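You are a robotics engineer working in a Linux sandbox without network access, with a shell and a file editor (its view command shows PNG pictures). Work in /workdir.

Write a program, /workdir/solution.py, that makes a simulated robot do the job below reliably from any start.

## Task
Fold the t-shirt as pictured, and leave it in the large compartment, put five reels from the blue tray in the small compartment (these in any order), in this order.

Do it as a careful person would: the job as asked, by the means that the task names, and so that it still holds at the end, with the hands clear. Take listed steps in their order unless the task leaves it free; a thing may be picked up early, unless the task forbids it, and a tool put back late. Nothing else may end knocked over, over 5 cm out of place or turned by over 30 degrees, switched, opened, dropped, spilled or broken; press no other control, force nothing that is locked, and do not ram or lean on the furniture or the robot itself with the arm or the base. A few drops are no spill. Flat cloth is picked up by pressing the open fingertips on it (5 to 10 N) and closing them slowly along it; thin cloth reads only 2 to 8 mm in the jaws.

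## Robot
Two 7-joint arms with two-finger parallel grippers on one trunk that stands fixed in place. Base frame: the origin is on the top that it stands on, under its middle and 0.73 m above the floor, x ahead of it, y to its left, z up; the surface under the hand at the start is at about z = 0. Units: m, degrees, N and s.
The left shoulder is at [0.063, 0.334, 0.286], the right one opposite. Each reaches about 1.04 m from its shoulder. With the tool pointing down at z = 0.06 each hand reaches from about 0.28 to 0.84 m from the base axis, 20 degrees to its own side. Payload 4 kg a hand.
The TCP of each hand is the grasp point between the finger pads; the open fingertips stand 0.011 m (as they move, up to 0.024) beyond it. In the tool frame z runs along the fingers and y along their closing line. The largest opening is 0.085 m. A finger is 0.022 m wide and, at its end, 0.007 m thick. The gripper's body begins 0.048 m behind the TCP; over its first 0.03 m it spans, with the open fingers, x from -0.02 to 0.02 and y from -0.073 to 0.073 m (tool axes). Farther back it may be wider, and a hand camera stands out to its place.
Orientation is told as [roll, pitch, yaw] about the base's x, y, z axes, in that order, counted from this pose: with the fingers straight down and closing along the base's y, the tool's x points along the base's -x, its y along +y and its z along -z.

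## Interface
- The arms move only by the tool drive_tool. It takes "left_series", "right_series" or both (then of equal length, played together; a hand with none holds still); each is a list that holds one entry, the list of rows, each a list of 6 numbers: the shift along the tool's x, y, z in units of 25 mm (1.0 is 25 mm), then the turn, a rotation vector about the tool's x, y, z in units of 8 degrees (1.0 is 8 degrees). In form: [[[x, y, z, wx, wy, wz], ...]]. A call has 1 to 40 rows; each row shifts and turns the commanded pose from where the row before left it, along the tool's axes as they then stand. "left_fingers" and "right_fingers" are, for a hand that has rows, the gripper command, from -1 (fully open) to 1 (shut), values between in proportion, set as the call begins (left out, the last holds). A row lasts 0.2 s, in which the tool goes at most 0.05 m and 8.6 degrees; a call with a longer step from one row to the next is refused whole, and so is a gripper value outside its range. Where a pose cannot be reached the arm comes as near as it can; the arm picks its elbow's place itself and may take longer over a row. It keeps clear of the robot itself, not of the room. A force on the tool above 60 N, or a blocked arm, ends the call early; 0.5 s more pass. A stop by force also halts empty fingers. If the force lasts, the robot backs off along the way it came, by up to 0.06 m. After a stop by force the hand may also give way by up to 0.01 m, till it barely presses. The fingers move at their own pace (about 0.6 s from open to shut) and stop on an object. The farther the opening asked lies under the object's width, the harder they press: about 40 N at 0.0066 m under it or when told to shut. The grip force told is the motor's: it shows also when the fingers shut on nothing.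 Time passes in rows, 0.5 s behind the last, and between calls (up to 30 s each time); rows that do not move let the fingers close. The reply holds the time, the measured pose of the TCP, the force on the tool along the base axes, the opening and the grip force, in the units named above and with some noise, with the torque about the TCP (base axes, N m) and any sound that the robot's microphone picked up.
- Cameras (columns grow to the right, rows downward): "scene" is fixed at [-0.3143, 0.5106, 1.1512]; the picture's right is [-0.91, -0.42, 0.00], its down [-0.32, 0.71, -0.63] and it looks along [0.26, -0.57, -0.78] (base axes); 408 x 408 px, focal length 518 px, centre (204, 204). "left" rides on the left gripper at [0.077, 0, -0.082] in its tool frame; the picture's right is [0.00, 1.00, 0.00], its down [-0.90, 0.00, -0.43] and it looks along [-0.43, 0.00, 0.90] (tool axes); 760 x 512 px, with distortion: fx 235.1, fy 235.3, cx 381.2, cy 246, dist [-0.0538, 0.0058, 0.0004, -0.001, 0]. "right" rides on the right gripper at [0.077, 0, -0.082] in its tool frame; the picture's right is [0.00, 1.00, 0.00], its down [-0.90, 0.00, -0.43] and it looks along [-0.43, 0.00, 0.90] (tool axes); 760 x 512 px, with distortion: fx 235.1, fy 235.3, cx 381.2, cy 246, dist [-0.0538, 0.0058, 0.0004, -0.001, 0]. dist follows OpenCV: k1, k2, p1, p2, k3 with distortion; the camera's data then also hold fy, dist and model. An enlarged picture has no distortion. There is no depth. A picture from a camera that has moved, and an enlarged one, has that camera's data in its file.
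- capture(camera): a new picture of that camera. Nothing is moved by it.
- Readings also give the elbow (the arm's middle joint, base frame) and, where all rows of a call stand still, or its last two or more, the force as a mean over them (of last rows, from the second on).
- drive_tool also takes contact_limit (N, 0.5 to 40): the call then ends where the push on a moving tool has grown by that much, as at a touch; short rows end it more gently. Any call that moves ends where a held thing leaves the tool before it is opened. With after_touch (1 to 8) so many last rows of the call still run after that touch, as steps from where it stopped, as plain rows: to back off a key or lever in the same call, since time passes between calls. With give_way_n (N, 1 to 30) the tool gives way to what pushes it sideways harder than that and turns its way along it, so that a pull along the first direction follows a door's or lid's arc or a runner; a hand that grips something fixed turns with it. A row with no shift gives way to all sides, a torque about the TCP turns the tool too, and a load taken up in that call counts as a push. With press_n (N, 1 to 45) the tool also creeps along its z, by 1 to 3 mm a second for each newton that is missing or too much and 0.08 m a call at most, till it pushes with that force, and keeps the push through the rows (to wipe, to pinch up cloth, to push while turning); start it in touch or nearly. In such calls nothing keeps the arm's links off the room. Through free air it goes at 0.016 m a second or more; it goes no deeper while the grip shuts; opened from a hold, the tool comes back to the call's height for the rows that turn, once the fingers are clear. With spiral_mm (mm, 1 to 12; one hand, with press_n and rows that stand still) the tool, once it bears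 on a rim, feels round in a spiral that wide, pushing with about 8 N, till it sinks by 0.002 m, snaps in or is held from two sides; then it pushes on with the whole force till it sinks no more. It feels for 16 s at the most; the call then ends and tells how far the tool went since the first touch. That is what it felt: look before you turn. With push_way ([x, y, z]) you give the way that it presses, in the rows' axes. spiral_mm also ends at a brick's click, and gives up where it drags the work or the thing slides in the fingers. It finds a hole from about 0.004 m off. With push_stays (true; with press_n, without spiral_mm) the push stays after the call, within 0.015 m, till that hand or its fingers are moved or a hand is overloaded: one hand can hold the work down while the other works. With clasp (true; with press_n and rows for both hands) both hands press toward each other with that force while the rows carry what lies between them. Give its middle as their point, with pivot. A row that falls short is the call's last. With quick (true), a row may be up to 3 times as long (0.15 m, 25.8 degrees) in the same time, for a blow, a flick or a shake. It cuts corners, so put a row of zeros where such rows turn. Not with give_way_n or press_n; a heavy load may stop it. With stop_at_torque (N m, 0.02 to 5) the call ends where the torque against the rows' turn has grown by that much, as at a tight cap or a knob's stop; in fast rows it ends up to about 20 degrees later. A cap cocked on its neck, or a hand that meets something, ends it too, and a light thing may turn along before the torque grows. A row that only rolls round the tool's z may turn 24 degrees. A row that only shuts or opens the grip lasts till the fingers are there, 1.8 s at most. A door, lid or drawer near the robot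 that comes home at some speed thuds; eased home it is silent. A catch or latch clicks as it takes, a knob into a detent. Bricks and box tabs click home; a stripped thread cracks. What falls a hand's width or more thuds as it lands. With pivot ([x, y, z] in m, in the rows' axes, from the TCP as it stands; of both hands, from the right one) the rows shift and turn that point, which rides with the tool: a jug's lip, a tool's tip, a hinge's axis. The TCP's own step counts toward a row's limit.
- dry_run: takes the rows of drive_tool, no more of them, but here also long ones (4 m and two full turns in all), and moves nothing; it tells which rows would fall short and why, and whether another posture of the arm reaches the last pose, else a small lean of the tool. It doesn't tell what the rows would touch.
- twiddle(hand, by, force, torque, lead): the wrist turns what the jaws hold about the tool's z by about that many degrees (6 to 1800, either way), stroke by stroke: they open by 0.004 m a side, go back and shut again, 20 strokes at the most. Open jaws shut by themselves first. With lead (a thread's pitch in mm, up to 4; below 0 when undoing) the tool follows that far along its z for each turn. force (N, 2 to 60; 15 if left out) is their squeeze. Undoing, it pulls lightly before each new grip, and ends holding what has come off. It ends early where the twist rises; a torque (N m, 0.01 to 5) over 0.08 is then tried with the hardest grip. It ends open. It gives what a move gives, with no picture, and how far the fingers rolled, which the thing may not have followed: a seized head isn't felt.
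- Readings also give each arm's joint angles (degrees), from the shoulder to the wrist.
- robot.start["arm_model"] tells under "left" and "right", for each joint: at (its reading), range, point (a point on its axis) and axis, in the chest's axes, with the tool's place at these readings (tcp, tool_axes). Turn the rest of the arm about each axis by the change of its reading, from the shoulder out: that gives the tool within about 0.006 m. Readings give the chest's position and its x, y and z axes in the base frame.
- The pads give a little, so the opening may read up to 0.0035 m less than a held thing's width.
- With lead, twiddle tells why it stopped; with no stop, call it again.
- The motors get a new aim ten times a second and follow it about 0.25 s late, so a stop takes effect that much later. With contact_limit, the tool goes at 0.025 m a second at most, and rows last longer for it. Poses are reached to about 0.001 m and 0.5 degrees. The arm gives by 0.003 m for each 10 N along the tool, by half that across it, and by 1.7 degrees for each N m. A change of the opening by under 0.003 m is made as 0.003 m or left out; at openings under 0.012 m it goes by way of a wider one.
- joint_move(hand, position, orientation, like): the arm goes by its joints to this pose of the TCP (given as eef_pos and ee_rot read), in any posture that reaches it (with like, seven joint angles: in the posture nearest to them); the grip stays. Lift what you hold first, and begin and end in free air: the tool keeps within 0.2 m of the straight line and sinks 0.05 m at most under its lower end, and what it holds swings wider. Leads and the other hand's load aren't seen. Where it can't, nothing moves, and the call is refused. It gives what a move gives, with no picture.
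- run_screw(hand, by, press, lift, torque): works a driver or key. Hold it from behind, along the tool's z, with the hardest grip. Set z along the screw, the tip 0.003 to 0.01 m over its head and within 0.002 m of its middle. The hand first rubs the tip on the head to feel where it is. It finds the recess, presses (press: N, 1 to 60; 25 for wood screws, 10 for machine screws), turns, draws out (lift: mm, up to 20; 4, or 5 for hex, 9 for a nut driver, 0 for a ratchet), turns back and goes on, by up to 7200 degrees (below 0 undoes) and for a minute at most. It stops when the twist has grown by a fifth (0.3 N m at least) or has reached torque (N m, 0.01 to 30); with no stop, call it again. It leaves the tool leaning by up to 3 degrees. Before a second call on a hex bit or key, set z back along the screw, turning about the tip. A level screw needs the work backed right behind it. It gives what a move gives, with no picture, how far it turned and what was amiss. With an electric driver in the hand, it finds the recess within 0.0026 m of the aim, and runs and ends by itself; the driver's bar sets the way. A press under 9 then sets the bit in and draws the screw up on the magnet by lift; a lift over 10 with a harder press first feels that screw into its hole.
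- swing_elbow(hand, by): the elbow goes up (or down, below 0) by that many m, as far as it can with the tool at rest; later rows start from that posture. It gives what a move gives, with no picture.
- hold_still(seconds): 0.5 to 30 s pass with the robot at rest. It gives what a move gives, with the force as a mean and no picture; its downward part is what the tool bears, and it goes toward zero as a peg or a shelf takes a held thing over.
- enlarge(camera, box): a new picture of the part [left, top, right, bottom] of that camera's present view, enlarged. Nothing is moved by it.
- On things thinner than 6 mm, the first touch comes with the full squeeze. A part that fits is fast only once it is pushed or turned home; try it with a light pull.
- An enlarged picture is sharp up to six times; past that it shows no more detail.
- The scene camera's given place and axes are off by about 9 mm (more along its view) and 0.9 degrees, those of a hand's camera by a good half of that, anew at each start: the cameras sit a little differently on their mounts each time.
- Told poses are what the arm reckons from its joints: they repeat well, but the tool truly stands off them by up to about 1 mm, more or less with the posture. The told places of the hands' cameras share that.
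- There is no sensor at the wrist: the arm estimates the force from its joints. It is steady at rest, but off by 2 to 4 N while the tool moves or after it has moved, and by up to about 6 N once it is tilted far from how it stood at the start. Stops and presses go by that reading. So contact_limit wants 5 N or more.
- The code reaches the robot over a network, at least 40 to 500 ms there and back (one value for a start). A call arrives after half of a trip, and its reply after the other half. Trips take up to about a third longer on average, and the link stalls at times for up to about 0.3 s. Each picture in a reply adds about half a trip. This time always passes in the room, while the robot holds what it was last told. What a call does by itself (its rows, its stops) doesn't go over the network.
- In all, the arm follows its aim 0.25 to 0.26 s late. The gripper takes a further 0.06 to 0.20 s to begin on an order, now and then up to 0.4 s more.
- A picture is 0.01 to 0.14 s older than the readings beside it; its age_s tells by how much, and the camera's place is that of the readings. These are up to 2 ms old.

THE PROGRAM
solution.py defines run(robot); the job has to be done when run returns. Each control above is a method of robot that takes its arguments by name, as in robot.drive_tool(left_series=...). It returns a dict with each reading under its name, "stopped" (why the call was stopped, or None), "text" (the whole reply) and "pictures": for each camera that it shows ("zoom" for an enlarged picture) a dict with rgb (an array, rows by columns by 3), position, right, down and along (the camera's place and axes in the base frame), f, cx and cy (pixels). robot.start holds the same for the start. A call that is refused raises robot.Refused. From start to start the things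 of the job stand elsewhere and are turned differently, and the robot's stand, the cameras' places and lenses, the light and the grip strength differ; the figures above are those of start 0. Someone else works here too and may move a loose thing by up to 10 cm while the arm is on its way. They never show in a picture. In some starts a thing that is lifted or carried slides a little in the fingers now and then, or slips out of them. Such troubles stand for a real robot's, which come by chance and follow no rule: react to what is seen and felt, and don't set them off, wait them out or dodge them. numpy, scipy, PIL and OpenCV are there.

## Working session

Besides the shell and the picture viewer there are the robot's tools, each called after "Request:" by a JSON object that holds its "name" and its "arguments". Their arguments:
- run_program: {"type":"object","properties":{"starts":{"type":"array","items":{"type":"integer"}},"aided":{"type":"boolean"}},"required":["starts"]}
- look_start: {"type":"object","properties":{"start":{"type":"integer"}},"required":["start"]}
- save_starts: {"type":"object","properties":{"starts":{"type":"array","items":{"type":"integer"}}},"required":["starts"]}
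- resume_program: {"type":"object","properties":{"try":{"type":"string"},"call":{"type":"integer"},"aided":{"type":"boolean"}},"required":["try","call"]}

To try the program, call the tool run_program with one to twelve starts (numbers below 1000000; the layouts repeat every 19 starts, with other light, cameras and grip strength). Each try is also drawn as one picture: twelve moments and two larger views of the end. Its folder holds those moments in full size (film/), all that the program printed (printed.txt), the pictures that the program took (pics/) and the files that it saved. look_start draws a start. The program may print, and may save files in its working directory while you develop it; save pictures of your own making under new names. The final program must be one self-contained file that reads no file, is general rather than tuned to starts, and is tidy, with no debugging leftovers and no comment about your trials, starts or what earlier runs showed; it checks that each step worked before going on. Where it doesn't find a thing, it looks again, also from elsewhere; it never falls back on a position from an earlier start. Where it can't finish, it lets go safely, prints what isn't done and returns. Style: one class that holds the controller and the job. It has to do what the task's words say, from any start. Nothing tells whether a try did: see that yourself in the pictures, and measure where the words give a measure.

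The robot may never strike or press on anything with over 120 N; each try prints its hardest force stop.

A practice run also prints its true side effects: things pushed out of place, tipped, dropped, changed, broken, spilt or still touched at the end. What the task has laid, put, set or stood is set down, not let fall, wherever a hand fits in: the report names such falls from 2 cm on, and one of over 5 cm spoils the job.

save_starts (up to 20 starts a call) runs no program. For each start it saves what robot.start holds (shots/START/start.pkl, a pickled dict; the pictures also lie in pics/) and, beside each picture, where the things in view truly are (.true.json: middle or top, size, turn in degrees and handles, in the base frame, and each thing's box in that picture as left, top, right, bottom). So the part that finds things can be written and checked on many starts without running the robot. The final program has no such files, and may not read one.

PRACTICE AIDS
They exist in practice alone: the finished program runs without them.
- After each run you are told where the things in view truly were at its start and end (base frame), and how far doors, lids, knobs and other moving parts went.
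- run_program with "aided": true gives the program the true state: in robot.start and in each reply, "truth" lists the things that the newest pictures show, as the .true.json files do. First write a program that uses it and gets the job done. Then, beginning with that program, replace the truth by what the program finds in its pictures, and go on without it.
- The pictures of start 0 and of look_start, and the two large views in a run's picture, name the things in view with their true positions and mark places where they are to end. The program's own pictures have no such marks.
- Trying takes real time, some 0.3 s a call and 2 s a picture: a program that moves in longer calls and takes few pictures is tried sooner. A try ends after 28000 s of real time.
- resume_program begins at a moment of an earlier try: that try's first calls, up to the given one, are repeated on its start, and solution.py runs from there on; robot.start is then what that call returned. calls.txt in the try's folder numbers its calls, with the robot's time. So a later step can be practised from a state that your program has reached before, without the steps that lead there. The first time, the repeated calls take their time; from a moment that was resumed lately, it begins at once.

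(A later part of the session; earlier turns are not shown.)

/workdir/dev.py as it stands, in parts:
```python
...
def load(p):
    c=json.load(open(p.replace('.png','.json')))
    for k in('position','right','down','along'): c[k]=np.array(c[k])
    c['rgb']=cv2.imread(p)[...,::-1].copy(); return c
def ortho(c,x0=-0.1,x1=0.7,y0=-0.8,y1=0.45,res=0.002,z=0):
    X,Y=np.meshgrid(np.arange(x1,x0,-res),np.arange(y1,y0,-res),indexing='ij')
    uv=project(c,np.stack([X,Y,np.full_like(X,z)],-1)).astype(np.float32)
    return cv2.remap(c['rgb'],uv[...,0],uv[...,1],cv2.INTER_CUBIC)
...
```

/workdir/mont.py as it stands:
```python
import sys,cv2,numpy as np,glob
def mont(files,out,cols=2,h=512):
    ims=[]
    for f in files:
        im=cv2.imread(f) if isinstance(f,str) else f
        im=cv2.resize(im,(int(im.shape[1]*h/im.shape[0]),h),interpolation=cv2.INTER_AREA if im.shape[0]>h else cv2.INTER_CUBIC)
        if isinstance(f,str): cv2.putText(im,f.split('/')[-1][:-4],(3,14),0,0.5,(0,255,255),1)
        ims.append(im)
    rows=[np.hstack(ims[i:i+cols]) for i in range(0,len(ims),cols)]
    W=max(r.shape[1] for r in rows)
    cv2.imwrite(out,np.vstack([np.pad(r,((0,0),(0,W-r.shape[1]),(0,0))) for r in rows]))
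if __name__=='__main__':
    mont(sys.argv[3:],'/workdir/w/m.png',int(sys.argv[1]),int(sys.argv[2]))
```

Request:
{"name": "run_program", "arguments": {"starts": [102,103,104,105,106,107,108,109,110,111,112,113], "aided": false}}

```text
start 102: the program ran to its end; ended at 1121 s after 604 calls; force stops 0; side effects: none; picture: runs/033_start102/film.png
truly, at the start (base frame, m): large compartment top [0.263, -0.609, 0.004], turned -91.0 degrees; pink t-shirt middle [0.186, -0.169, 0.032], its own corners (two of the hem, then the upper outer ends) [[0.265, -0.164, 0.001], [0.193, -0.174, 0.001], [0.137, -0.071, 0.001], [0.241, -0.246, 0.001]], the middle of its top edge [0.102, -0.147, 0.005], 20% lying open; reel middle [0.259, 0.098, 0.015], turned -135.0 degrees; small compartment top [0.087, -0.606, 0.004], turned -91.0 degrees; reel middle [0.133, 0.156, 0.015], turned 125.0 degrees; reel middle [0.196, 0.127, 0.015], turned 175.0 degrees; reel middle [0.192, 0.202, 0.015], turned 150.0 degrees; reel middle [0.255, 0.173, 0.015], turned -160.0 degrees; folding leaflet middle [0.487, -0.19, 0.133], turned -88.0 degrees; blue tray middle [0.21, 0.157, 0.005], turned -115.0 degrees; kit tray middle [0.224, -0.608, 0.011], turned -91.0 degrees
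truly, at the end (base frame, m): large compartment top [0.256, -0.607, 0.004], turned -92.0 degrees; pink t-shirt middle [0.262, -0.607, 0.017], its own corners (two of the hem, then the upper outer ends) [[0.164, -0.659, 0.015], [0.164, -0.564, 0.017], [0.229, -0.65, 0.013], [0.263, -0.594, 0.013]], the middle of its top edge [0.152, -0.607, 0.006], 27% lying open; reel middle [0.081, -0.561, 0.015], turned 145.0 degrees; small compartment top [0.08, -0.603, 0.004], turned -92.0 degrees; reel middle [0.082, -0.517, 0.015], turned 123.0 degrees; reel middle [0.079, -0.603, 0.015], turned 173.0 degrees; reel middle [0.259, 0.175, 0.015], turned -160.0 degrees; reel middle [0.262, 0.1, 0.015], turned -135.0 degrees; kit tray middle [0.217, -0.606, 0.011], turned -92.0 degrees; blue tray middle [0.213, 0.159, 0.005], turned -115.0 degrees; folding leaflet middle [0.488, -0.188, 0.133], turned -87.0 degrees
The folded shirt measures 188 x 217 mm.
Trying again: the shirt in the tray is not neat: something sticks out
The folded shirt measures 194 x 222 mm.
Not done: putting five reels into the small compartment (only 3 of them are there).
The job is not finished.

start 103: the program ran to its end; ended at 616 s after 287 calls; force stops 0; side effects: none; picture: runs/033_start103/film.png
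truly, at the start (base frame, m): large compartment top [0.233, -0.557, 0.004], turned -93.0 degrees; pink t-shirt middle [0.186, -0.169, 0.032], its own corners (two of the hem, then the upper outer ends) [[0.265, -0.164, 0.001], [0.193, -0.174, 0.001], [0.137, -0.071, 0.001], [0.241, -0.246, 0.001]], the middle of its top edge [0.102, -0.147, 0.005], 20% lying open; reel middle [0.091, 0.098, 0.015], turned 149.0 degrees; small compartment top [0.057, -0.549, 0.004], turned -93.0 degrees; reel middle [0.23, 0.095, 0.015], turned -111.0 degrees; reel middle [0.127, 0.163, 0.015], turned 174.0 degrees; reel middle [0.196, 0.162, 0.015], turned -136.0 degrees; reel middle [0.16, 0.096, 0.015], turned -161.0 degrees; folding leaflet middle [0.451, -0.158, 0.133], turned -78.0 degrees; blue tray middle [0.161, 0.129, 0.005], turned -91.0 degrees; kit tray middle [0.194, -0.556, 0.011], turned -93.0 degrees
truly, at the end (base frame, m): large compartment top [0.233, -0.557, 0.004], turned -93.0 degrees; pink t-shirt middle [0.246, -0.558, 0.018], its own corners (two of the hem, then the upper outer ends) [[0.137, -0.594, 0.01], [0.142, -0.506, 0.016], [0.258, -0.584, 0.022], [0.251, -0.53, 0.026]], the middle of its top edge [0.138, -0.569, 0.012], 25% lying open; reel middle [0.062, -0.463, 0.015], turned 162.0 degrees; small compartment top [0.057, -0.547, 0.004], turned -93.0 degrees; reel middle [0.059, -0.504, 0.015], turned -159.0 degrees; reel middle [0.058, -0.548, 0.015], turned -114.0 degrees; reel middle [0.055, -0.59, 0.015], turned -165.0 degrees; reel middle [0.053, -0.629, 0.015], turned -115.0 degrees; kit tray middle [0.194, -0.555, 0.011], turned -93.0 degrees; folding leaflet middle [0.454, -0.171, 0.133], turned -85.0 degrees; blue tray middle [0.161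, 0.13, 0.005], turned -91.0 degrees
The folded shirt measures 188 x 220 mm.

start 104: the program ran to its end; ended at 595 s after 278 calls; force stops 0; side effects: none; picture: runs/033_start104/film.png
truly, at the start (base frame, m): large compartment top [0.22, -0.566, 0.004], turned -77.0 degrees; pink t-shirt middle [0.186, -0.169, 0.032], its own corners (two of the hem, then the upper outer ends) [[0.265, -0.165, 0.001], [0.193, -0.174, 0.001], [0.137, -0.071, 0.001], [0.241, -0.246, 0.001]], the middle of its top edge [0.102, -0.147, 0.005], 20% lying open; reel middle [0.2, 0.21, 0.015], turned 167.0 degrees; reel middle [0.293, 0.13, 0.015], turned -118.0 degrees; reel middle [0.225, 0.14, 0.015], turned -168.0 degrees; reel middle [0.156, 0.15, 0.015], turned 142.0 degrees; reel middle [0.269, 0.2, 0.015], turned -143.0 degrees; folding leaflet middle [0.521, -0.196, 0.133], turned -97.0 degrees; blue tray middle [0.23, 0.172, 0.005], turned -98.0 degrees
truly, at the end (base frame, m): large compartment top [0.217, -0.565, 0.004], turned -77.0 degrees; pink t-shirt middle [0.215, -0.558, 0.019], its own corners (two of the hem, then the upper outer ends) [[0.126, -0.622, 0.008], [0.114, -0.543, 0.01], [0.214, -0.61, 0.013], [0.193, -0.522, 0.026]], the middle of its top edge [0.112, -0.584, 0.006], 25% lying open; reel middle [0.027, -0.52, 0.015], turned 150.0 degrees; small compartment top [0.046, -0.603, 0.004], turned -77.0 degrees; reel middle [0.035, -0.563, 0.015], turned 156.0 degrees; reel middle [0.045, -0.603, 0.015], turned -140.0 degrees; reel middle [0.054, -0.646, 0.015], turned -156.0 degrees; reel middle [0.06, -0.683, 0.015], turned -106.0 degrees; blue tray middle [0.23, 0.172, 0.005], turned -98.0 degrees; kit tray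 middle [0.179, -0.574, 0.011], turned -77.0 degrees; folding leaflet middle [0.522, -0.188, 0.133], turned -91.0 degrees
The folded shirt measures 179 x 219 mm.

start 105: the program ran to its end; ended at 538 s after 275 calls; force stops 0; side effects: none; picture: runs/033_start105/film.png
truly, at the start (base frame, m): pink t-shirt middle [0.186, -0.169, 0.032], its own corners (two of the hem, then the upper outer ends) [[0.265, -0.164, 0.001], [0.193, -0.174, 0.001], [0.137, -0.071, 0.001], [0.241, -0.246, 0.001]], the middle of its top edge [0.102, -0.147, 0.005], 20% lying open; reel middle [0.287, 0.09, 0.015], turned -140.0 degrees; reel middle [0.166, 0.159, 0.015], turned 120.0 degrees; reel middle [0.289, 0.164, 0.015], turned -165.0 degrees; reel middle [0.227, 0.124, 0.015], turned 170.0 degrees; reel middle [0.229, 0.199, 0.015], turned 145.0 degrees; folding leaflet middle [0.506, -0.204, 0.133], turned -85.0 degrees
truly, at the end (base frame, m): large compartment top [0.197, -0.596, 0.004], turned -92.0 degrees; pink t-shirt middle [0.21, -0.595, 0.019], its own corners (two of the hem, then the upper outer ends) [[0.108, -0.624, 0.01], [0.11, -0.54, 0.009], [0.194, -0.636, 0.019], [0.192, -0.551, 0.032]], the middle of its top edge [0.099, -0.589, 0.007], 24% lying open; reel middle [0.023, -0.505, 0.015], turned 107.0 degrees; small compartment top [0.021, -0.59, 0.004], turned -92.0 degrees; reel middle [0.021, -0.548, 0.015], turned 122.0 degrees; reel middle [0.02, -0.591, 0.015], turned 167.0 degrees; reel middle [0.018, -0.634, 0.015], turned -168.0 degrees; reel middle [0.017, -0.671, 0.015], turned -143.0 degrees; blue tray middle [0.243, 0.153, 0.005], turned -120.0 degrees; folding leaflet middle [0.504, -0.208, 0.133],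 turned -85.0 degrees; kit tray middle [0.158, -0.595, 0.011], turned -92.0 degrees
truly, parts that move: door lever turns from 0 (shut) to 40 (open) degrees: -0 at the start, -0 to -0 on the way, -0 at the end
The folded shirt measures 188 x 218 mm.

start 106: the program ran to its end; ended at 765 s after 387 calls; force stops 0; side effects: none; picture: runs/033_start106/film.png
truly, at the start (base frame, m): large compartment top [0.249, -0.59, 0.004], turned -80.0 degrees; pink t-shirt middle [0.186, -0.169, 0.032], its own corners (two of the hem, then the upper outer ends) [[0.265, -0.164, 0.001], [0.193, -0.174, 0.001], [0.137, -0.071, 0.001], [0.241, -0.246, 0.001]], the middle of its top edge [0.102, -0.147, 0.005], 20% lying open; reel middle [0.188, 0.127, 0.015], turned -117.0 degrees; small compartment top [0.076, -0.619, 0.004], turned -80.0 degrees; reel middle [0.051, 0.144, 0.015], turned 143.0 degrees; reel middle [0.094, 0.205, 0.015], turned 168.0 degrees; reel middle [0.12, 0.135, 0.015], turned -167.0 degrees; reel middle [0.162, 0.196, 0.015], turned -142.0 degrees; folding leaflet middle [0.488, -0.152, 0.133], turned -83.0 degrees; kit tray middle [0.211, -0.596, 0.011], turned -80.0 degrees
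truly, at the end (base frame, m): large compartment top [0.25, -0.59, 0.004], turned -80.0 degrees; pink t-shirt middle [0.259, -0.582, 0.018], its own corners (two of the hem, then the upper outer ends) [[0.165, -0.637, 0.012], [0.149, -0.56, 0.013], [0.26, -0.621, 0.018], [0.252, -0.537, 0.017]], the middle of its top edge [0.151, -0.591, 0.01], 25% lying open; reel middle [0.061, -0.535, 0.015], turned 156.0 degrees; small compartment top [0.077, -0.62, 0.004], turned -80.0 degrees; reel middle [0.049, 0.152, 0.015], turned 121.0 degrees; reel middle [0.118, 0.136, 0.015], turned -167.0 degrees; reel middle [0.097, 0.171, 0.015], turned -152.0 degrees; reel middle [0.186, 0.127, 0.015], turned -117.0 degrees; kit tray middle [0.212, -0.597, 0.011], turned -80.0 degrees; folding leaflet middle [0.488, -0.159, 0.133], turned -86.0 degrees
The folded shirt measures 182 x 212 mm.
Not done: putting five reels into the small compartment (only 1 of them are there).
The job is not finished.

start 107: the program ran to its end; ended at 555 s after 276 calls; force stops 0; side effects: none; picture: runs/033_start107/film.png
truly, at the start (base frame, m): pink t-shirt middle [0.186, -0.169, 0.032], its own corners (two of the hem, then the upper outer ends) [[0.265, -0.164, 0.001], [0.193, -0.174, 0.001], [0.137, -0.071, 0.001], [0.241, -0.246, 0.001]], the middle of its top edge [0.102, -0.147, 0.005], 20% lying open; reel middle [0.283, 0.111, 0.015], turned -122.0 degrees; small compartment top [0.05, -0.585, 0.004], turned -97.0 degrees; reel middle [0.195, 0.197, 0.015], turned 163.0 degrees; reel middle [0.263, 0.183, 0.015], turned -147.0 degrees; reel middle [0.215, 0.126, 0.015], turned -172.0 degrees; reel middle [0.147, 0.14, 0.015], turned 138.0 degrees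; folding leaflet middle [0.502, -0.223, 0.133], turned -85.0 degrees; kit tray middle [0.186, -0.602, 0.011], turned -97.0 degrees
truly, at the end (base frame, m): large compartment top [0.224, -0.609, 0.004], turned -97.0 degrees; pink t-shirt middle [0.229, -0.607, 0.019], its own corners (two of the hem, then the upper outer ends) [[0.124, -0.645, 0.009], [0.134, -0.564, 0.011], [0.222, -0.64, 0.013], [0.222, -0.57, 0.018]], the middle of its top edge [0.122, -0.597, 0.008], 25% lying open; reel middle [0.057, -0.502, 0.015], turned 116.0 degrees; small compartment top [0.049, -0.587, 0.004], turned -97.0 degrees; reel middle [0.054, -0.544, 0.015], turned 131.0 degrees; reel middle [0.048, -0.587, 0.015], turned -153.0 degrees; reel middle [0.042, -0.629, 0.015], turned -178.0 degrees; reel middle [0.036, -0.667, 0.015], turned -131.0 degrees; folding leaflet middle [0.501, -0.227, 0.133], turned -86.0 degrees; blue tray middle [0.222, 0.158, 0.005], turned -102.0 degrees; kit tray middle [0.185, -0.604, 0.011], turned -97.0 degrees
truly, parts that move: door lever turns from 0 (shut) to 40 (open) degrees: -0 at the start, -0 to -0 on the way, -0 at the end
The folded shirt measures 178 x 222 mm.

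start 108: the program ran to its end; ended at 529 s after 276 calls; force stops 0; side effects: none; picture: runs/033_start108/film.png
truly, at the start (base frame, m): large compartment top [0.255, -0.601, 0.004], turned -100.0 degrees; pink t-shirt middle [0.186, -0.169, 0.032], its own corners (two of the hem, then the upper outer ends) [[0.265, -0.164, 0.001], [0.193, -0.174, 0.001], [0.137, -0.071, 0.001], [0.241, -0.246, 0.001]], the middle of its top edge [0.102, -0.147, 0.005], 20% lying open; reel middle [0.184, 0.201, 0.015], turned -141.0 degrees; reel middle [0.211, 0.132, 0.015], turned -116.0 degrees; reel middle [0.073, 0.146, 0.015], turned 144.0 degrees; reel middle [0.142, 0.139, 0.015], turned -166.0 degrees; reel middle [0.115, 0.208, 0.015], turned 169.0 degrees; folding leaflet middle [0.507, -0.192, 0.133], turned -98.0 degrees
truly, at the end (base frame, m): large compartment top [0.253, -0.6, 0.004], turned -100.0 degrees; pink t-shirt middle [0.256, -0.597, 0.018], its own corners (two of the hem, then the upper outer ends) [[0.152, -0.614, 0.011], [0.16, -0.551, 0.014], [0.24, -0.633, 0.019], [0.26, -0.581, 0.018]], the middle of its top edge [0.148, -0.582, 0.009], 24% lying open; reel middle [0.094, -0.486, 0.015], turned 149.0 degrees; small compartment top [0.08, -0.569, 0.004], turned -100.0 degrees; reel middle [0.087, -0.528, 0.015], turned 169.0 degrees; reel middle [0.079, -0.568, 0.015], turned 92.0 degrees; reel middle [0.072, -0.61, 0.015], turned -177.0 degrees; reel middle [0.063, -0.65, 0.015], turned -126.0 degrees; kit tray middle [0.215, -0.593, 0.011], turned -100.0 degrees; folding leaflet middle [0.509, -0.184, 0.133], turned -91.0 degrees; blue tray middle [0.146, 0.172, 0.005], turned -96.0 degrees
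truly, parts that move: door lever turns from 0 (shut) to 40 (open) degrees: -0 at the start, -0 to -0 on the way, -0 at the end
The folded shirt measures 173 x 225 mm.

start 109: the program ran to its end; ended at 537 s after 284 calls; force stops 0; side effects: none; picture: runs/033_start109/film.png
truly, at the start (base frame, m): large compartment top [0.227, -0.608, 0.004], turned -94.0 degrees; pink t-shirt middle [0.192, -0.151, 0.032], its own corners (two of the hem, then the upper outer ends) [[0.113, -0.155, 0.001], [0.185, -0.146, 0.001], [0.241, -0.249, 0.001], [0.137, -0.074, 0.001]], the middle of its top edge [0.276, -0.173, 0.005], 21% lying open; reel middle [0.205, 0.114, 0.015], turned -108.0 degrees; small compartment top [0.051, -0.597, 0.004], turned -94.0 degrees; reel middle [0.099, 0.177, 0.015], turned 177.0 degrees; reel middle [0.168, 0.179, 0.015], turned -133.0 degrees; reel middle [0.136, 0.112, 0.015], turned -158.0 degrees; reel middle [0.066, 0.109, 0.015], turned 152.0 degrees; folding leaflet middle [0.469, -0.243, 0.133], turned -89.0 degrees; kit tray middle [0.188, -0.606, 0.011], turned -94.0 degrees; blue tray middle [0.134, 0.145, 0.005], turned -88.0 degrees
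truly, at the end (base frame, m): large compartment top [0.226, -0.607, 0.004], turned -94.0 degrees; pink t-shirt middle [0.236, -0.605, 0.019], its own corners (two of the hem, then the upper outer ends) [[0.136, -0.642, 0.009], [0.144, -0.554, 0.013], [0.225, -0.634, 0.014], [0.209, -0.621, 0.019]], the middle of its top edge [0.135, -0.608, 0.006], 25% lying open; reel middle [0.056, -0.51, 0.015], turned 153.0 degrees; small compartment top [0.051, -0.595, 0.004], turned -94.0 degrees; reel middle [0.053, -0.552, 0.015], turned -148.0 degrees; reel middle [0.049, -0.595, 0.015], turned -122.0 degrees; reel middle [0.047, -0.639, 0.015], turned -162.0 degrees; reel middle [0.045, -0.678, 0.015], turned -112.0 degrees; folding leaflet middle [0.47, -0.243, 0.133], turned -88.0 degrees; kit tray middle [0.188, -0.605, 0.011], turned -94.0 degrees
The folded shirt measures 192 x 229 mm.

start 110: the program ran to its end; ended at 539 s after 278 calls; force stops 0; side effects: none; picture: runs/033_start110/film.png
truly, at the start (base frame, m): large compartment top [0.186, -0.601, 0.004], turned -89.0 degrees; pink t-shirt middle [0.186, -0.169, 0.032], its own corners (two of the hem, then the upper outer ends) [[0.265, -0.164, 0.001], [0.193, -0.174, 0.001], [0.137, -0.071, 0.001], [0.241, -0.246, 0.001]], the middle of its top edge [0.102, -0.147, 0.005], 20% lying open; reel middle [0.12, 0.141, 0.015], turned 151.0 degrees; small compartment top [0.01, -0.603, 0.004], turned -89.0 degrees; reel middle [0.259, 0.144, 0.015], turned -109.0 degrees; reel middle [0.223, 0.209, 0.015], turned -134.0 degrees; reel middle [0.154, 0.208, 0.015], turned 176.0 degrees; reel middle [0.19, 0.143, 0.015], turned -159.0 degrees; folding leaflet middle [0.509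, -0.278, 0.133], turned -85.0 degrees
truly, at the end (base frame, m): large compartment top [0.188, -0.601, 0.004], turned -89.0 degrees; pink t-shirt middle [0.2, -0.6, 0.018], its own corners (two of the hem, then the upper outer ends) [[0.105, -0.637, 0.009], [0.103, -0.563, 0.006], [0.196, -0.645, 0.014], [0.18, -0.551, 0.023]], the middle of its top edge [0.087, -0.603, 0.006], 25% lying open; reel middle [0.011, -0.517, 0.015], turned 146.0 degrees; small compartment top [0.012, -0.604, 0.004], turned -89.0 degrees; reel middle [0.011, -0.562, 0.015], turned 152.0 degrees; reel middle [0.012, -0.603, 0.015], turned -165.0 degrees; reel middle [0.013, -0.647, 0.015], turned -158.0 degrees; reel middle [0.014, -0.686, 0.015], turned -107.0 degrees; folding leaflet middle [0.508, -0.28, 0.133], turned -85.0 degrees; blue tray middle [0.189, 0.176, 0.005], turned -89.0 degrees; kit tray middle [0.149, -0.602, 0.011], turned -89.0 degrees
truly, parts that move: door lever turns from 0 (shut) to 40 (open) degrees: -0 at the start, -0 to -0 on the way, -0 at the end
The folded shirt measures 185 x 224 mm.

start 111: the program ran to its end; ended at 536 s after 274 calls; force stops 0; side effects: none; picture: runs/033_start111/film.png
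truly, at the start (base frame, m): large compartment top [0.199, -0.579, 0.004], turned -86.0 degrees; pink t-shirt middle [0.192, -0.151, 0.032], its own corners (two of the hem, then the upper outer ends) [[0.113, -0.155, 0.001], [0.185, -0.146, 0.001], [0.241, -0.249, 0.001], [0.137, -0.074, 0.001]], the middle of its top edge [0.276, -0.173, 0.005], 21% lying open; reel middle [0.072, 0.128, 0.015], turned 148.0 degrees; small compartment top [0.024, -0.592, 0.004], turned -86.0 degrees; reel middle [0.109, 0.193, 0.015], turned 173.0 degrees; reel middle [0.141, 0.126, 0.015], turned -162.0 degrees; reel middle [0.178, 0.191, 0.015], turned -137.0 degrees; reel middle [0.21, 0.124, 0.015], turned -112.0 degrees; folding leaflet middle [0.506, -0.32, 0.133], turned -102.0 degrees; blue tray middle [0.142, 0.159, 0.005], turned -92.0 degrees; kit tray middle [0.161, -0.582, 0.011], turned -86.0 degrees
truly, at the end (base frame, m): large compartment top [0.199, -0.577, 0.004], turned -86.0 degrees; pink t-shirt middle [0.213, -0.575, 0.019], its own corners (two of the hem, then the upper outer ends) [[0.112, -0.614, 0.009], [0.107, -0.547, 0.014], [0.2, -0.618, 0.013], [0.191, -0.577, 0.018]], the middle of its top edge [0.105, -0.594, 0.009], 24% lying open; reel middle [0.016, -0.504, 0.015], turned 169.0 degrees; small compartment top [0.024, -0.589, 0.004], turned -86.0 degrees; reel middle [0.021, -0.546, 0.015], turned -154.0 degrees; reel middle [0.022, -0.591, 0.015], turned -97.0 degrees; reel middle [0.025, -0.631, 0.015], turned -158.0 degrees; reel middle [0.031, -0.672, 0.015], turned -108.0 degrees; folding leaflet middle [0.51, -0.301, 0.133], turned -91.0 degrees; kit tray middle [0.161, -0.58, 0.011], turned -86.0 degrees; blue tray middle [0.142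, 0.159, 0.005], turned -92.0 degrees
The folded shirt measures 173 x 220 mm.

start 112: the program ran to its end; ended at 757 s after 346 calls; force stops 0; side effects: none; picture: runs/033_start112/film.png
truly, at the start (base frame, m): large compartment top [0.261, -0.566, 0.004], turned -82.0 degrees; pink t-shirt middle [0.192, -0.151, 0.032], its own corners (two of the hem, then the upper outer ends) [[0.113, -0.155, 0.001], [0.185, -0.146, 0.001], [0.241, -0.249, 0.001], [0.137, -0.074, 0.001]], the middle of its top edge [0.276, -0.173, 0.005], 21% lying open; reel middle [0.183, 0.122, 0.015], turned 180.0 degrees; small compartment top [0.087, -0.591, 0.004], turned -82.0 degrees; reel middle [0.238, 0.172, 0.015], turned -155.0 degrees; reel middle [0.118, 0.146, 0.015], turned 130.0 degrees; reel middle [0.173, 0.196, 0.015], turned 155.0 degrees; reel middle [0.248, 0.099, 0.015], turned -130.0 degrees; folding leaflet middle [0.456, -0.146, 0.133], turned -90.0 degrees; kit tray middle [0.222, -0.571, 0.011], turned -82.0 degrees; blue tray middle [0.194, 0.153, 0.005], turned -110.0 degrees
truly, at the end (base frame, m): large compartment top [0.262, -0.566, 0.004], turned -82.0 degrees; pink t-shirt middle [0.27, -0.561, 0.019], its own corners (two of the hem, then the upper outer ends) [[0.18, -0.618, 0.01], [0.158, -0.541, 0.013], [0.279, -0.603, 0.016], [0.269, -0.555, 0.026]], the middle of its top edge [0.163, -0.567, 0.011], 25% lying open; reel middle [0.075, -0.506, 0.015], turned 143.0 degrees; small compartment top [0.088, -0.591, 0.004], turned -82.0 degrees; reel middle [0.079, -0.547, 0.015], turned 137.0 degrees; reel middle [0.087, -0.591, 0.015], turned -158.0 degrees; reel middle [0.092, -0.634, 0.015], turned -172.0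 degrees; reel middle [0.097, -0.672, 0.015], turned -122.0 degrees; kit tray middle [0.223, -0.572, 0.011], turned -82.0 degrees; blue tray middle [0.194, 0.153, 0.005], turned -110.0 degrees
The folded shirt measures 188 x 216 mm.

start 113: the program ran to its end; ended at 547 s after 287 calls; force stops 0; side effects: none; picture: runs/033_start113/film.png
truly, at the start (base frame, m): large compartment top [0.267, -0.583, 0.004], turned -79.0 degrees; pink t-shirt middle [0.192, -0.151, 0.032], its own corners (two of the hem, then the upper outer ends) [[0.113, -0.155, 0.001], [0.185, -0.146, 0.001], [0.241, -0.249, 0.001], [0.137, -0.074, 0.001]], the middle of its top edge [0.276, -0.173, 0.005], 21% lying open; reel middle [0.266, 0.129, 0.015], turned -101.0 degrees; reel middle [0.154, 0.179, 0.015], turned -176.0 degrees; reel middle [0.198, 0.119, 0.015], turned -151.0 degrees; reel middle [0.129, 0.108, 0.015], turned 159.0 degrees; folding leaflet middle [0.496, -0.149, 0.133], turned -105.0 degrees; kit tray middle [0.228, -0.591, 0.011], turned -79.0 degrees
truly, at the end (base frame, m): large compartment top [0.265, -0.582, 0.004], turned -79.0 degrees; pink t-shirt middle [0.282, -0.577, 0.02], its own corners (two of the hem, then the upper outer ends) [[0.193, -0.622, 0.009], [0.185, -0.568, 0.021], [0.28, -0.606, 0.016], [0.279, -0.578, 0.033]], the middle of its top edge [0.167, -0.593, 0.006], 25% lying open; reel middle [0.075, -0.53, 0.015], turned -176.0 degrees; small compartment top [0.093, -0.615, 0.004], turned -79.0 degrees; reel middle [0.084, -0.572, 0.015], turned -156.0 degrees; reel middle [0.09, -0.614, 0.015], turned 169.0 degrees; reel middle [0.1, -0.658, 0.015], turned -140.0 degrees; reel middle [0.125,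 -0.692, 0.015], turned -125.0 degrees; kit tray middle [0.227, -0.589, 0.011], turned -79.0 degrees; blue tray middle [0.193, 0.151, 0.005], turned -81.0 degrees
The folded shirt measures 182 x 225 mm.
```

```bash
cd /workdir; for s in 102 106; do echo == $s; cat runs/033_start$s/printed.txt; ls runs/033_start$s/pics | grep png | tail -70 | tr '\n' ' '; echo; done; sed -n '225,387p' runs/033_start106/calls.txt | tr '\n' ';' | cut -c1-5000
```

```text
== 102
The folded shirt measures 188 x 217 mm.
Trying again: the shirt in the tray is not neat: something sticks out
The folded shirt measures 194 x 222 mm.
Not done: putting five reels into the small compartment (only 3 of them are there).
The job is not finished.
297_zoom.png 305_zoom.png 317_zoom.png 329_zoom.png 341_zoom.png 350_right.png 361_zoom.png 370_left.png 381_zoom.png 389_right.png 396_zoom.png 399_right.png 407_right.png 411_zoom.png 418_right.png 425_right.png 433_right.png 437_zoom.png 440_left.png 442_left.png 449_left.png 451_left.png 453_left.png 460_left.png 462_left.png 464_left.png 472_left.png 474_left.png 476_left.png 483_left.png 485_left.png 487_left.png 494_left.png 496_left.png 498_left.png 505_left.png 507_left.png 509_left.png 517_left.png 519_left.png 521_left.png 528_left.png 530_left.png 532_left.png 539_left.png 541_left.png 543_left.png 550_left.png 552_left.png 555_left.png 562_left.png 564_left.png 566_left.png 573_left.png 575_left.png 577_left.png 584_left.png 586_left.png 588_left.png 595_left.png 602_left.png 608_left.png 614_left.png 620_left.png 629_right.png 638_right.png 641_right.png 648_right.png 652_left.png 659_left.png 
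== 106
The folded shirt measures 182 x 212 mm.
Not done: putting five reels into the small compartment (only 1 of them are there).
The job is not finished.
067_zoom.png 082_zoom.png 095_zoom.png 109_zoom.png 119_right.png 131_zoom.png 141_left.png 153_zoom.png 161_right.png 168_zoom.png 171_right.png 180_right.png 183_zoom.png 191_right.png 199_right.png 208_right.png 211_zoom.png 214_left.png 216_left.png 223_left.png 229_left.png 237_left.png 239_left.png 241_left.png 248_left.png 251_left.png 253_left.png 260_left.png 262_left.png 264_left.png 272_left.png 274_left.png 276_left.png 283_left.png 285_left.png 288_left.png 295_left.png 297_left.png 299_left.png 306_left.png 309_left.png 311_left.png 318_left.png 320_left.png 322_left.png 330_left.png 332_left.png 334_left.png 341_left.png 343_left.png 345_left.png 353_left.png 355_left.png 357_left.png 364_left.png 366_left.png 368_left.png 376_left.png 378_left.png 380_left.png 387_left.png 389_left.png 391_left.png 398_left.png 403_right.png 411_right.png 414_right.png 422_right.png 426_left.png 433_left.png 
225 497.5 s drive_tool;226 499.6 s drive_tool;227 500.9 s drive_tool;228 501.9 s drive_tool;229 503.1 s drive_tool;230 505.9 s drive_tool;231 506.2 s capture;232 508.3 s drive_tool;233 508.6 s capture;234 512.5 s drive_tool;235 512.8 s capture;236 514.3 s drive_tool;237 516.4 s drive_tool;238 517.7 s drive_tool;239 518.8 s drive_tool;240 520.0 s drive_tool;241 522.9 s drive_tool;242 523.2 s capture;243 525.4 s drive_tool;244 525.7 s capture;245 529.6 s drive_tool;246 529.9 s capture;247 531.4 s drive_tool;248 533.5 s drive_tool;249 534.8 s drive_tool;250 535.8 s drive_tool;251 537.0 s drive_tool;252 539.8 s drive_tool;253 540.1 s capture;254 542.1 s drive_tool;255 542.5 s capture;256 546.3 s drive_tool;257 546.6 s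 capture;258 548.1 s drive_tool;259 550.3 s drive_tool;260 551.6 s drive_tool;261 552.7 s drive_tool;262 554.0 s drive_tool;263 556.6 s drive_tool;264 556.9 s capture;265 559.0 s drive_tool;266 559.3 s capture;267 562.9 s drive_tool;268 563.2 s capture;269 564.8 s drive_tool;270 566.8 s drive_tool;271 568.2 s drive_tool;272 569.2 s drive_tool;273 570.4 s drive_tool;274 573.2 s drive_tool;275 573.5 s capture;276 575.5 s drive_tool;277 575.8 s capture;278 579.2 s drive_tool;279 579.6 s capture;280 581.2 s drive_tool;281 583.3 s drive_tool;282 584.6 s drive_tool;283 585.6 s drive_tool;284 586.9 s drive_tool;285 589.6 s drive_tool;286 589.9 s capture;287 592.0 s drive_tool;288 592.3 s capture;289 595.9 s drive_tool;290 596.2 s capture;291 597.8 s drive_tool;292 600.0 s drive_tool;293 601.3 s drive_tool;294 602.3 s drive_tool;295 603.5 s drive_tool;296 606.2 s drive_tool;297 606.5 s capture;298 608.6 s drive_tool;299 609.0 s capture;300 612.6 s drive_tool;301 612.9 s capture;302 614.5 s drive_tool;303 616.6 s drive_tool;304 617.9 s drive_tool;305 618.9 s drive_tool;306 620.1 s drive_tool;307 623.0 s drive_tool;308 623.3 s capture;309 625.5 s drive_tool;310 626.0 s capture;311 629.6 s drive_tool;312 629.9 s capture;313 631.5 s drive_tool;314 633.6 s drive_tool;315 635.0 s drive_tool;316 636.0 s drive_tool;317 637.2 s drive_tool;318 640.0 s drive_tool;319 640.3 s capture;320 642.6 s drive_tool;321 642.9 s capture;322 646.8 s drive_tool;323 647.1 s capture;324 648.7 s drive_tool;325 650.9 s drive_tool;326 652.2 s drive_tool;327 653.2 s drive_tool;328 654.4 s drive_tool;329 657.2 s drive_tool;330 657.5 s capture;331 659.6 s drive_tool;332 659.9 s capture;333 663.6 s drive_tool;334 663.9 s capture;335 665.6 s drive_tool;336 667.8 s drive_tool;337 669.0 s drive_tool;338 670.0 s drive_tool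;339 671.3 s drive_tool;340 674.1 s drive_tool;341 674.4 s capture;342 676.9 s drive_tool;343 677.2 s capture;344 680.9 s drive_tool;345 681.2 s capture;346 682.9 s drive_tool;347 685.0 s drive_tool;348 686.3 s drive_tool;349 687.3 s drive_tool;350 688.5 s drive_tool;351 691.2 s drive_tool;352 691.5 s capture;353 694.2 s drive_tool;354 697.8 s drive_tool;355 700.3 s drive_tool;356 700.6 s capture;357 703.2 s drive_tool;358 705.0 s drive_tool;359 706.3 s drive_tool;360 711.9 s drive_tool;361 713.1 s drive_tool;362 714.5 s drive_tool;363 716.2 s drive_tool;364 716.5 s capture;365 719.2 s drive_tool;366 723.1 s drive_tool;367 723.4 s capture;368 725.0 s drive_tool;369 726.9 s drive_tool;370 728.5 s drive_tool;371 733.8 s drive_tool;372 736.4 s drive_tool;373 738.2 s drive_tool;374 738.5 s capture;375 740.3 s drive_tool;376 743.7 s drive_tool;377 746.6 s drive_tool;378 746.9 s capture;379 748.5 s drive_tool;380 750.3 s drive_tool;381 752.0 s drive_tool;382 756.4 s drive_tool;383 758.0 s drive_tool;384 759.8 s drive_tool;385 760.1 s capture;386 762.1 s drive_tool;387 764.6 s drive_tool;
```

View /workdir/runs/033_start106/film.png

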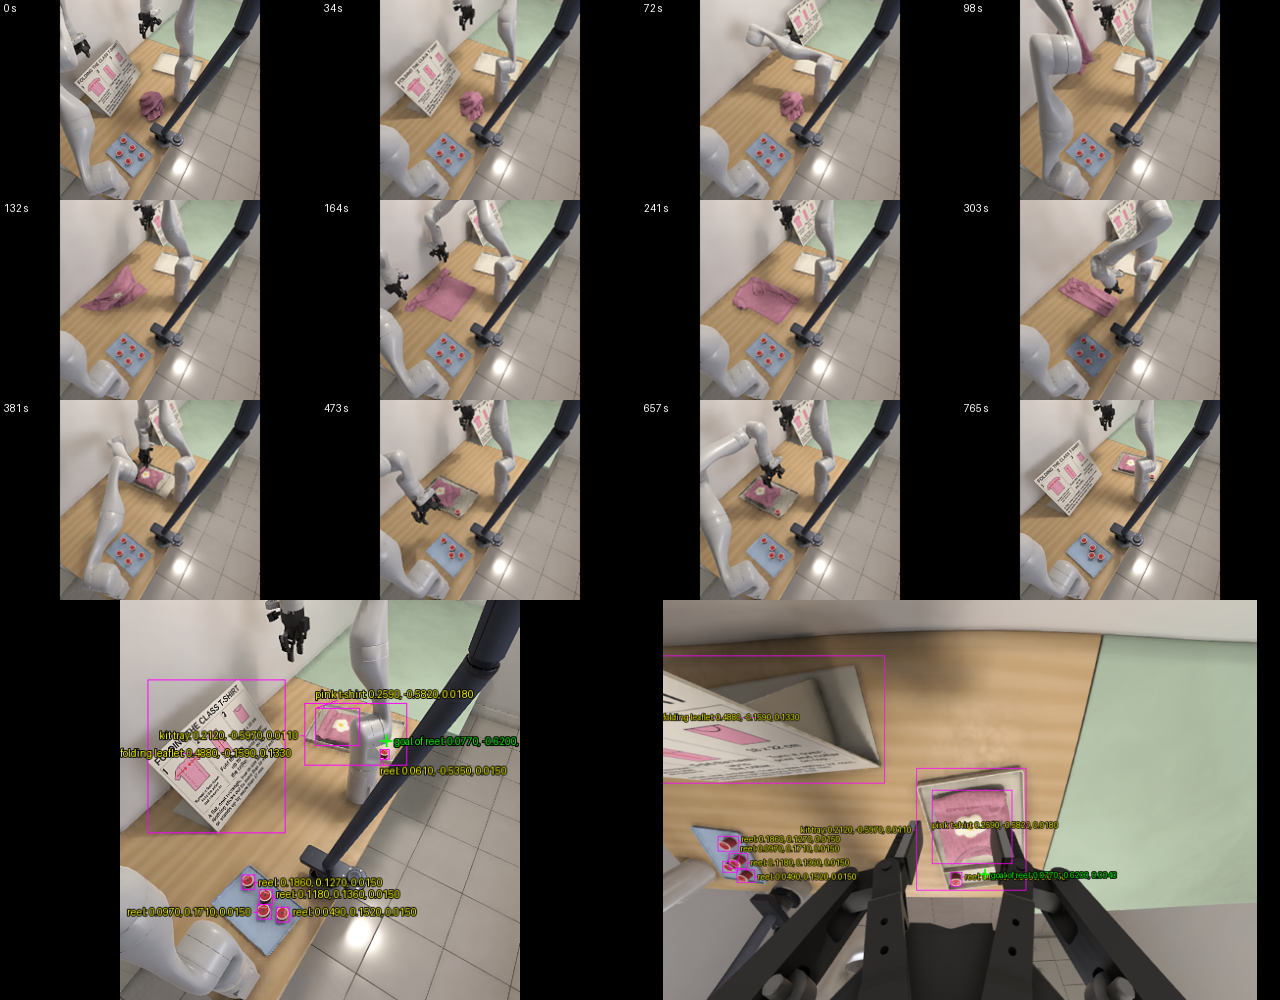

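```bash
cd /workdir; python - <<'E'
import cv2,json,numpy as np
from mont import mont
ims=[]
for s,ns in ((106,(214,216,229,239,241,253,264,391)),(102,(440,442,451,453,464,476,487,588))):
    for n in ns:
        f=f'runs/033_start{s}/pics/{n}_left.png'; im=cv2.imread(f); c=json.load(open(f.replace('png','json')))
        print(s,n,np.round(c['position'],3),np.round(c['along'],2),np.round(c['right'],2))
        im=im[40:400,160:600].copy(); cv2.putText(im,f'{s} {n}',(3,20),0,0.7,(0,255,255),2); ims.append(im)
mont(ims,'w/m.png',4,360)
E
sed -n '370,440p' runs/033_start102/calls.txt | tr '\n' ';'; sed -n '185,226p' runs/033_start106/calls.txt | tr '\n' ';'
```

```text
106 214 [0.18  0.101 0.32 ] [ 0.14  0.   -0.99] [0. 1. 0.]
106 216 [0.129 0.104 0.161] [-0.26  0.72 -0.64] [-0.94 -0.34 -0.  ]
106 229 [0.18  0.098 0.172] [-0.12  0.67 -0.73] [-0.98 -0.17  0.01]
106 239 [0.18  0.1   0.321] [ 0.14  0.   -0.99] [-0.  1.  0.]
106 241 [0.133 0.078 0.173] [-0.23  0.65 -0.73] [-0.94 -0.34 -0.  ]
106 253 [0.132 0.076 0.172] [-0.23  0.64 -0.73] [-0.94 -0.34 -0.  ]
106 264 [0.132 0.077 0.174] [-0.23  0.64 -0.73] [-0.94 -0.34  0.  ]
106 391 [0.132 0.078 0.174] [-0.24  0.64 -0.73] [-0.94 -0.34  0.01]
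102 440 [0.181 0.1   0.321] [ 0.14  0.   -0.99] [0.01 1.   0.  ]
102 442 [0.227 0.111 0.179] [-0.22  0.59 -0.77] [-0.94 -0.35 -0.  ]
102 451 [0.181 0.1   0.322] [ 0.14 -0.   -0.99] [ 0.  1. -0.]
102 453 [0.168 0.069 0.182] [-0.22  0.58 -0.79] [-0.94 -0.35  0.  ]
102 464 [0.166 0.069 0.183] [-0.21  0.58 -0.79] [-0.94 -0.34  0.  ]
102 476 [0.169 0.07  0.182] [-0.21  0.58 -0.79] [-0.94 -0.34 -0.  ]
102 487 [0.17  0.07  0.183] [-0.22  0.58 -0.79] [-0.94 -0.34  0.  ]
102 588 [0.138 0.063 0.179] [-0.    0.64 -0.77] [-1.   -0.    0.01]
370 809.4 s drive_tool;371 812.8 s drive_tool;372 813.9 s drive_tool;373 814.0 s capture;374 815.5 s drive_tool;375 817.0 s drive_tool;376 818.0 s drive_tool;377 821.0 s drive_tool;378 822.1 s drive_tool;379 823.1 s drive_tool;380 824.6 s drive_tool;381 824.6 s capture;382 827.0 s drive_tool;383 830.6 s drive_tool;384 830.6 s enlarge;385 834.2 s drive_tool;386 837.4 s drive_tool;387 837.4 s capture;388 840.4 s drive_tool;389 840.5 s capture;390 841.6 s drive_tool;391 843.4 s drive_tool;392 844.7 s drive_tool;393 845.9 s drive_tool;394 847.0 s drive_tool;395 849.4 s drive_tool;396 849.5 s capture;397 851.1 s drive_tool;398 851.2 s capture;399 854.5 s drive_tool;400 854.6 s capture;401 855.7 s drive_tool;402 857.3 s drive_tool;403 858.3 s drive_tool;404 859.1 s drive_tool;405 860.0 s drive_tool;406 862.4 s drive_tool;407 862.4 s capture;408 864.3 s drive_tool;409 864.3 s capture;410 867.5 s drive_tool;411 867.6 s capture;412 868.7 s drive_tool;413 870.3 s drive_tool;414 871.4 s drive_tool;415 872.2 s drive_tool;416 873.1 s drive_tool;417 875.7 s drive_tool;418 875.7 s capture;419 877.4 s drive_tool;420 877.5 s capture;421 880.6 s drive_tool;422 880.7 s capture;423 881.8 s drive_tool;424 883.5 s drive_tool;425 884.7 s drive_tool;426 885.5 s drive_tool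;427 886.5 s drive_tool;428 888.8 s drive_tool;429 888.9 s capture;430 890.5 s drive_tool;431 890.6 s capture;432 893.6 s drive_tool;433 893.6 s capture;434 894.8 s drive_tool;435 896.6 s drive_tool;436 897.6 s drive_tool;437 898.4 s drive_tool;438 899.5 s drive_tool;439 901.9 s drive_tool;440 902.0 s capture;185 432.6 s capture;186 433.9 s drive_tool;187 435.9 s drive_tool;188 437.1 s drive_tool;189 438.7 s drive_tool;190 440.6 s drive_tool;191 440.9 s capture;192 442.5 s drive_tool;193 444.6 s drive_tool;194 446.0 s drive_tool;195 447.4 s drive_tool;196 449.5 s drive_tool;197 452.2 s drive_tool;198 452.6 s capture;199 454.7 s drive_tool;200 455.0 s capture;201 458.9 s drive_tool;202 459.2 s capture;203 460.9 s drive_tool;204 463.1 s drive_tool;205 464.4 s drive_tool;206 465.4 s drive_tool;207 466.6 s drive_tool;208 470.2 s drive_tool;209 470.5 s capture;210 473.4 s drive_tool;211 473.7 s capture;212 477.6 s drive_tool;213 478.0 s capture;214 480.3 s drive_tool;215 482.5 s drive_tool;216 483.8 s drive_tool;217 484.8 s drive_tool;218 486.0 s drive_tool;219 488.7 s drive_tool;220 489.2 s capture;221 491.4 s drive_tool;222 491.7 s capture;223 495.6 s drive_tool;224 495.9 s capture;225 497.5 s drive_tool;226 499.6 s drive_tool;
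```

View /workdir/w/m.png

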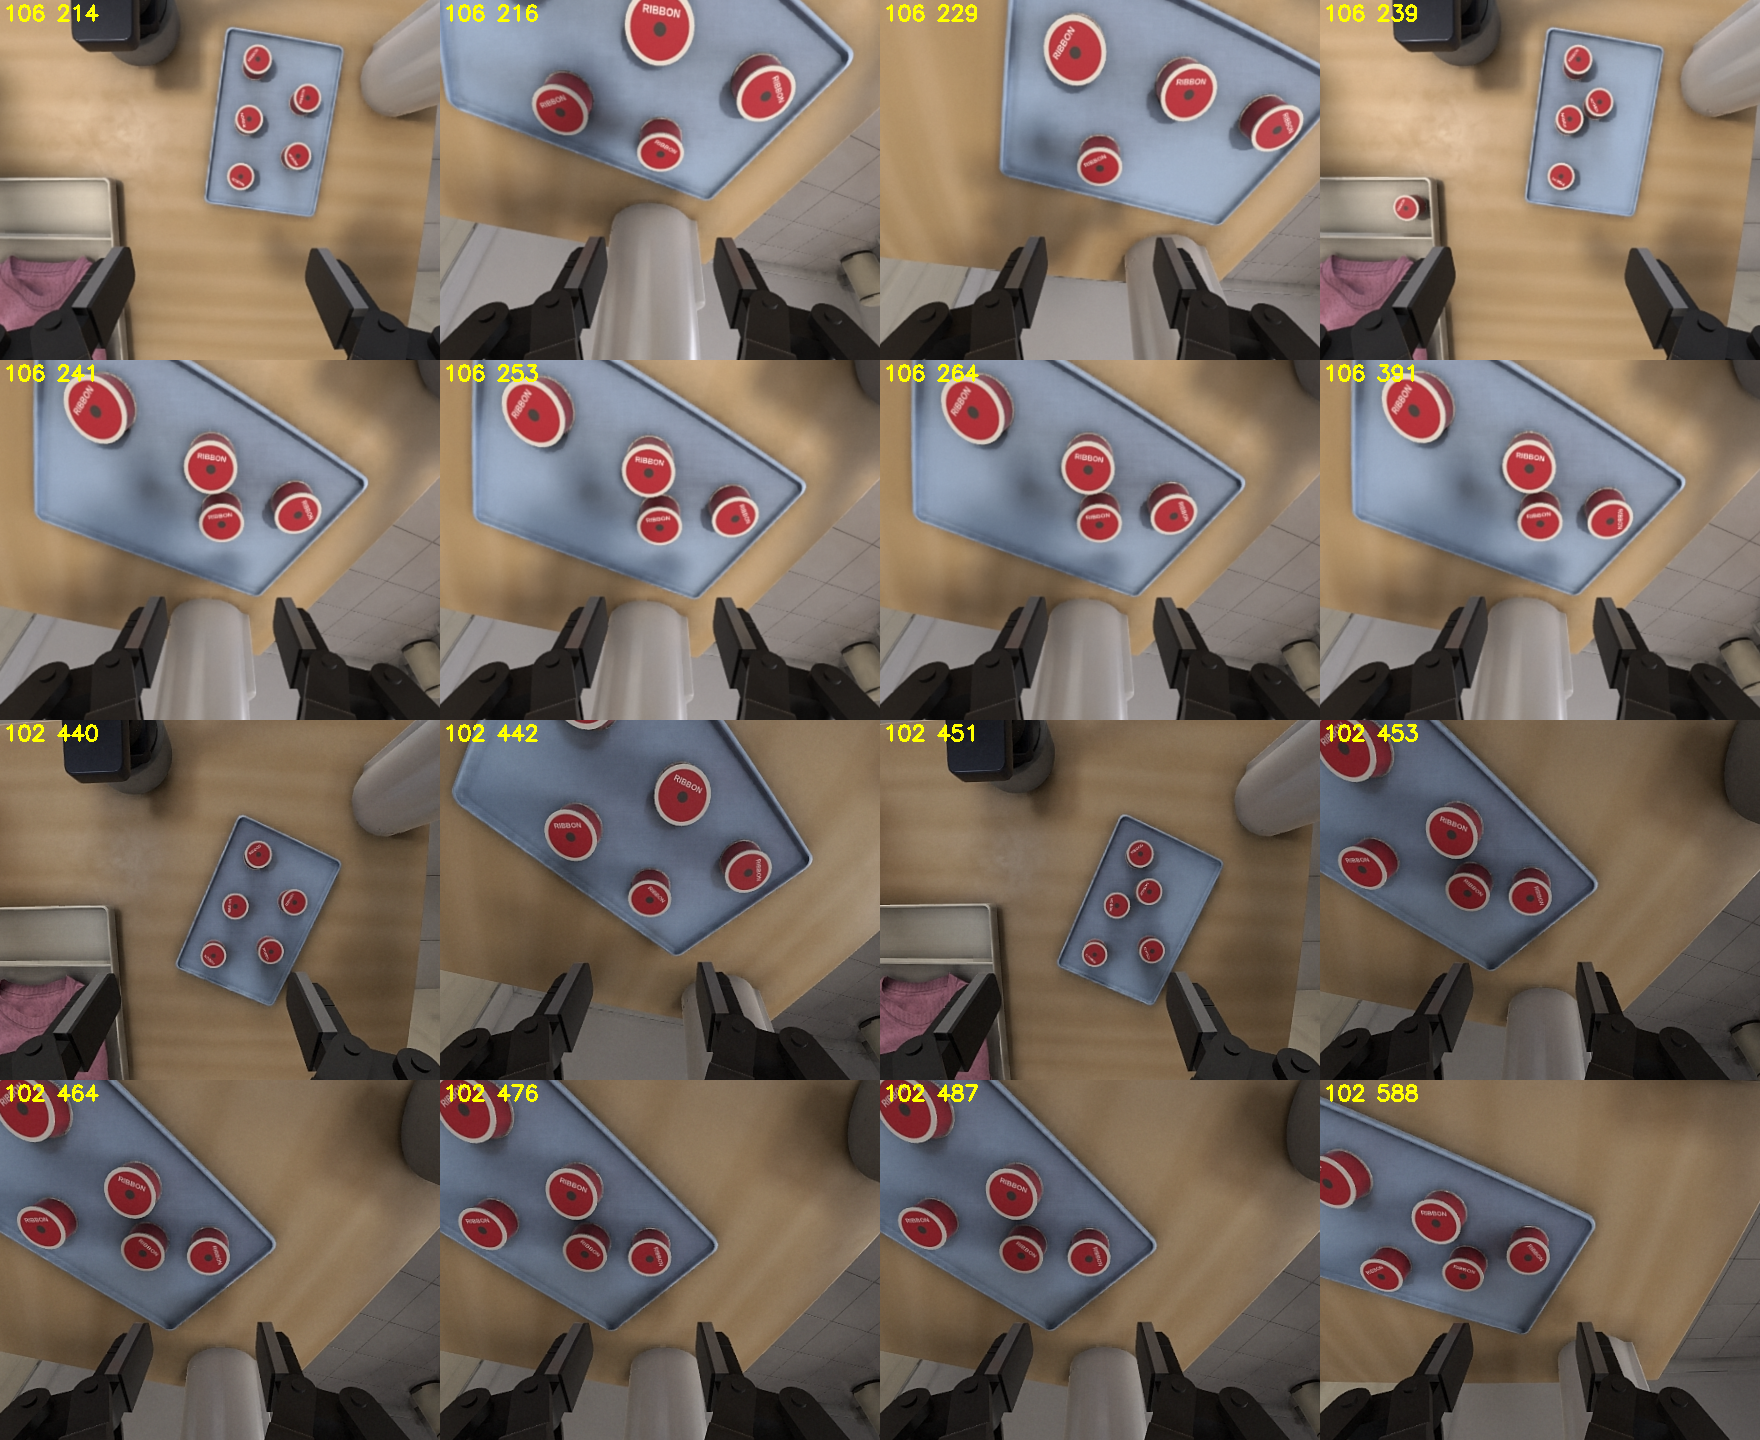

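```bash
cd /workdir; cat > zooms.py <<'E'
import sys,glob,cv2,numpy as np
from dev import *
from mont import mont
ims=[]
for R in sorted(glob.glob('/workdir/runs/'+sys.argv[1])):
    f=sorted(glob.glob(R+'/pics/*_zoom.png'))[-1]; c=load(f)
    im=ortho(c,0.27,0.56,-0.285,-0.025,0.0005,0.02)[...,::-1].copy()
    cv2.putText(im,R.split('start')[1],(3,30),0,1,(255,0,0),2); ims.append(im)
mont(ims,'/workdir/w/m.png',4,500)
E
python zooms.py '033_*'
```

```text
(no output)
```

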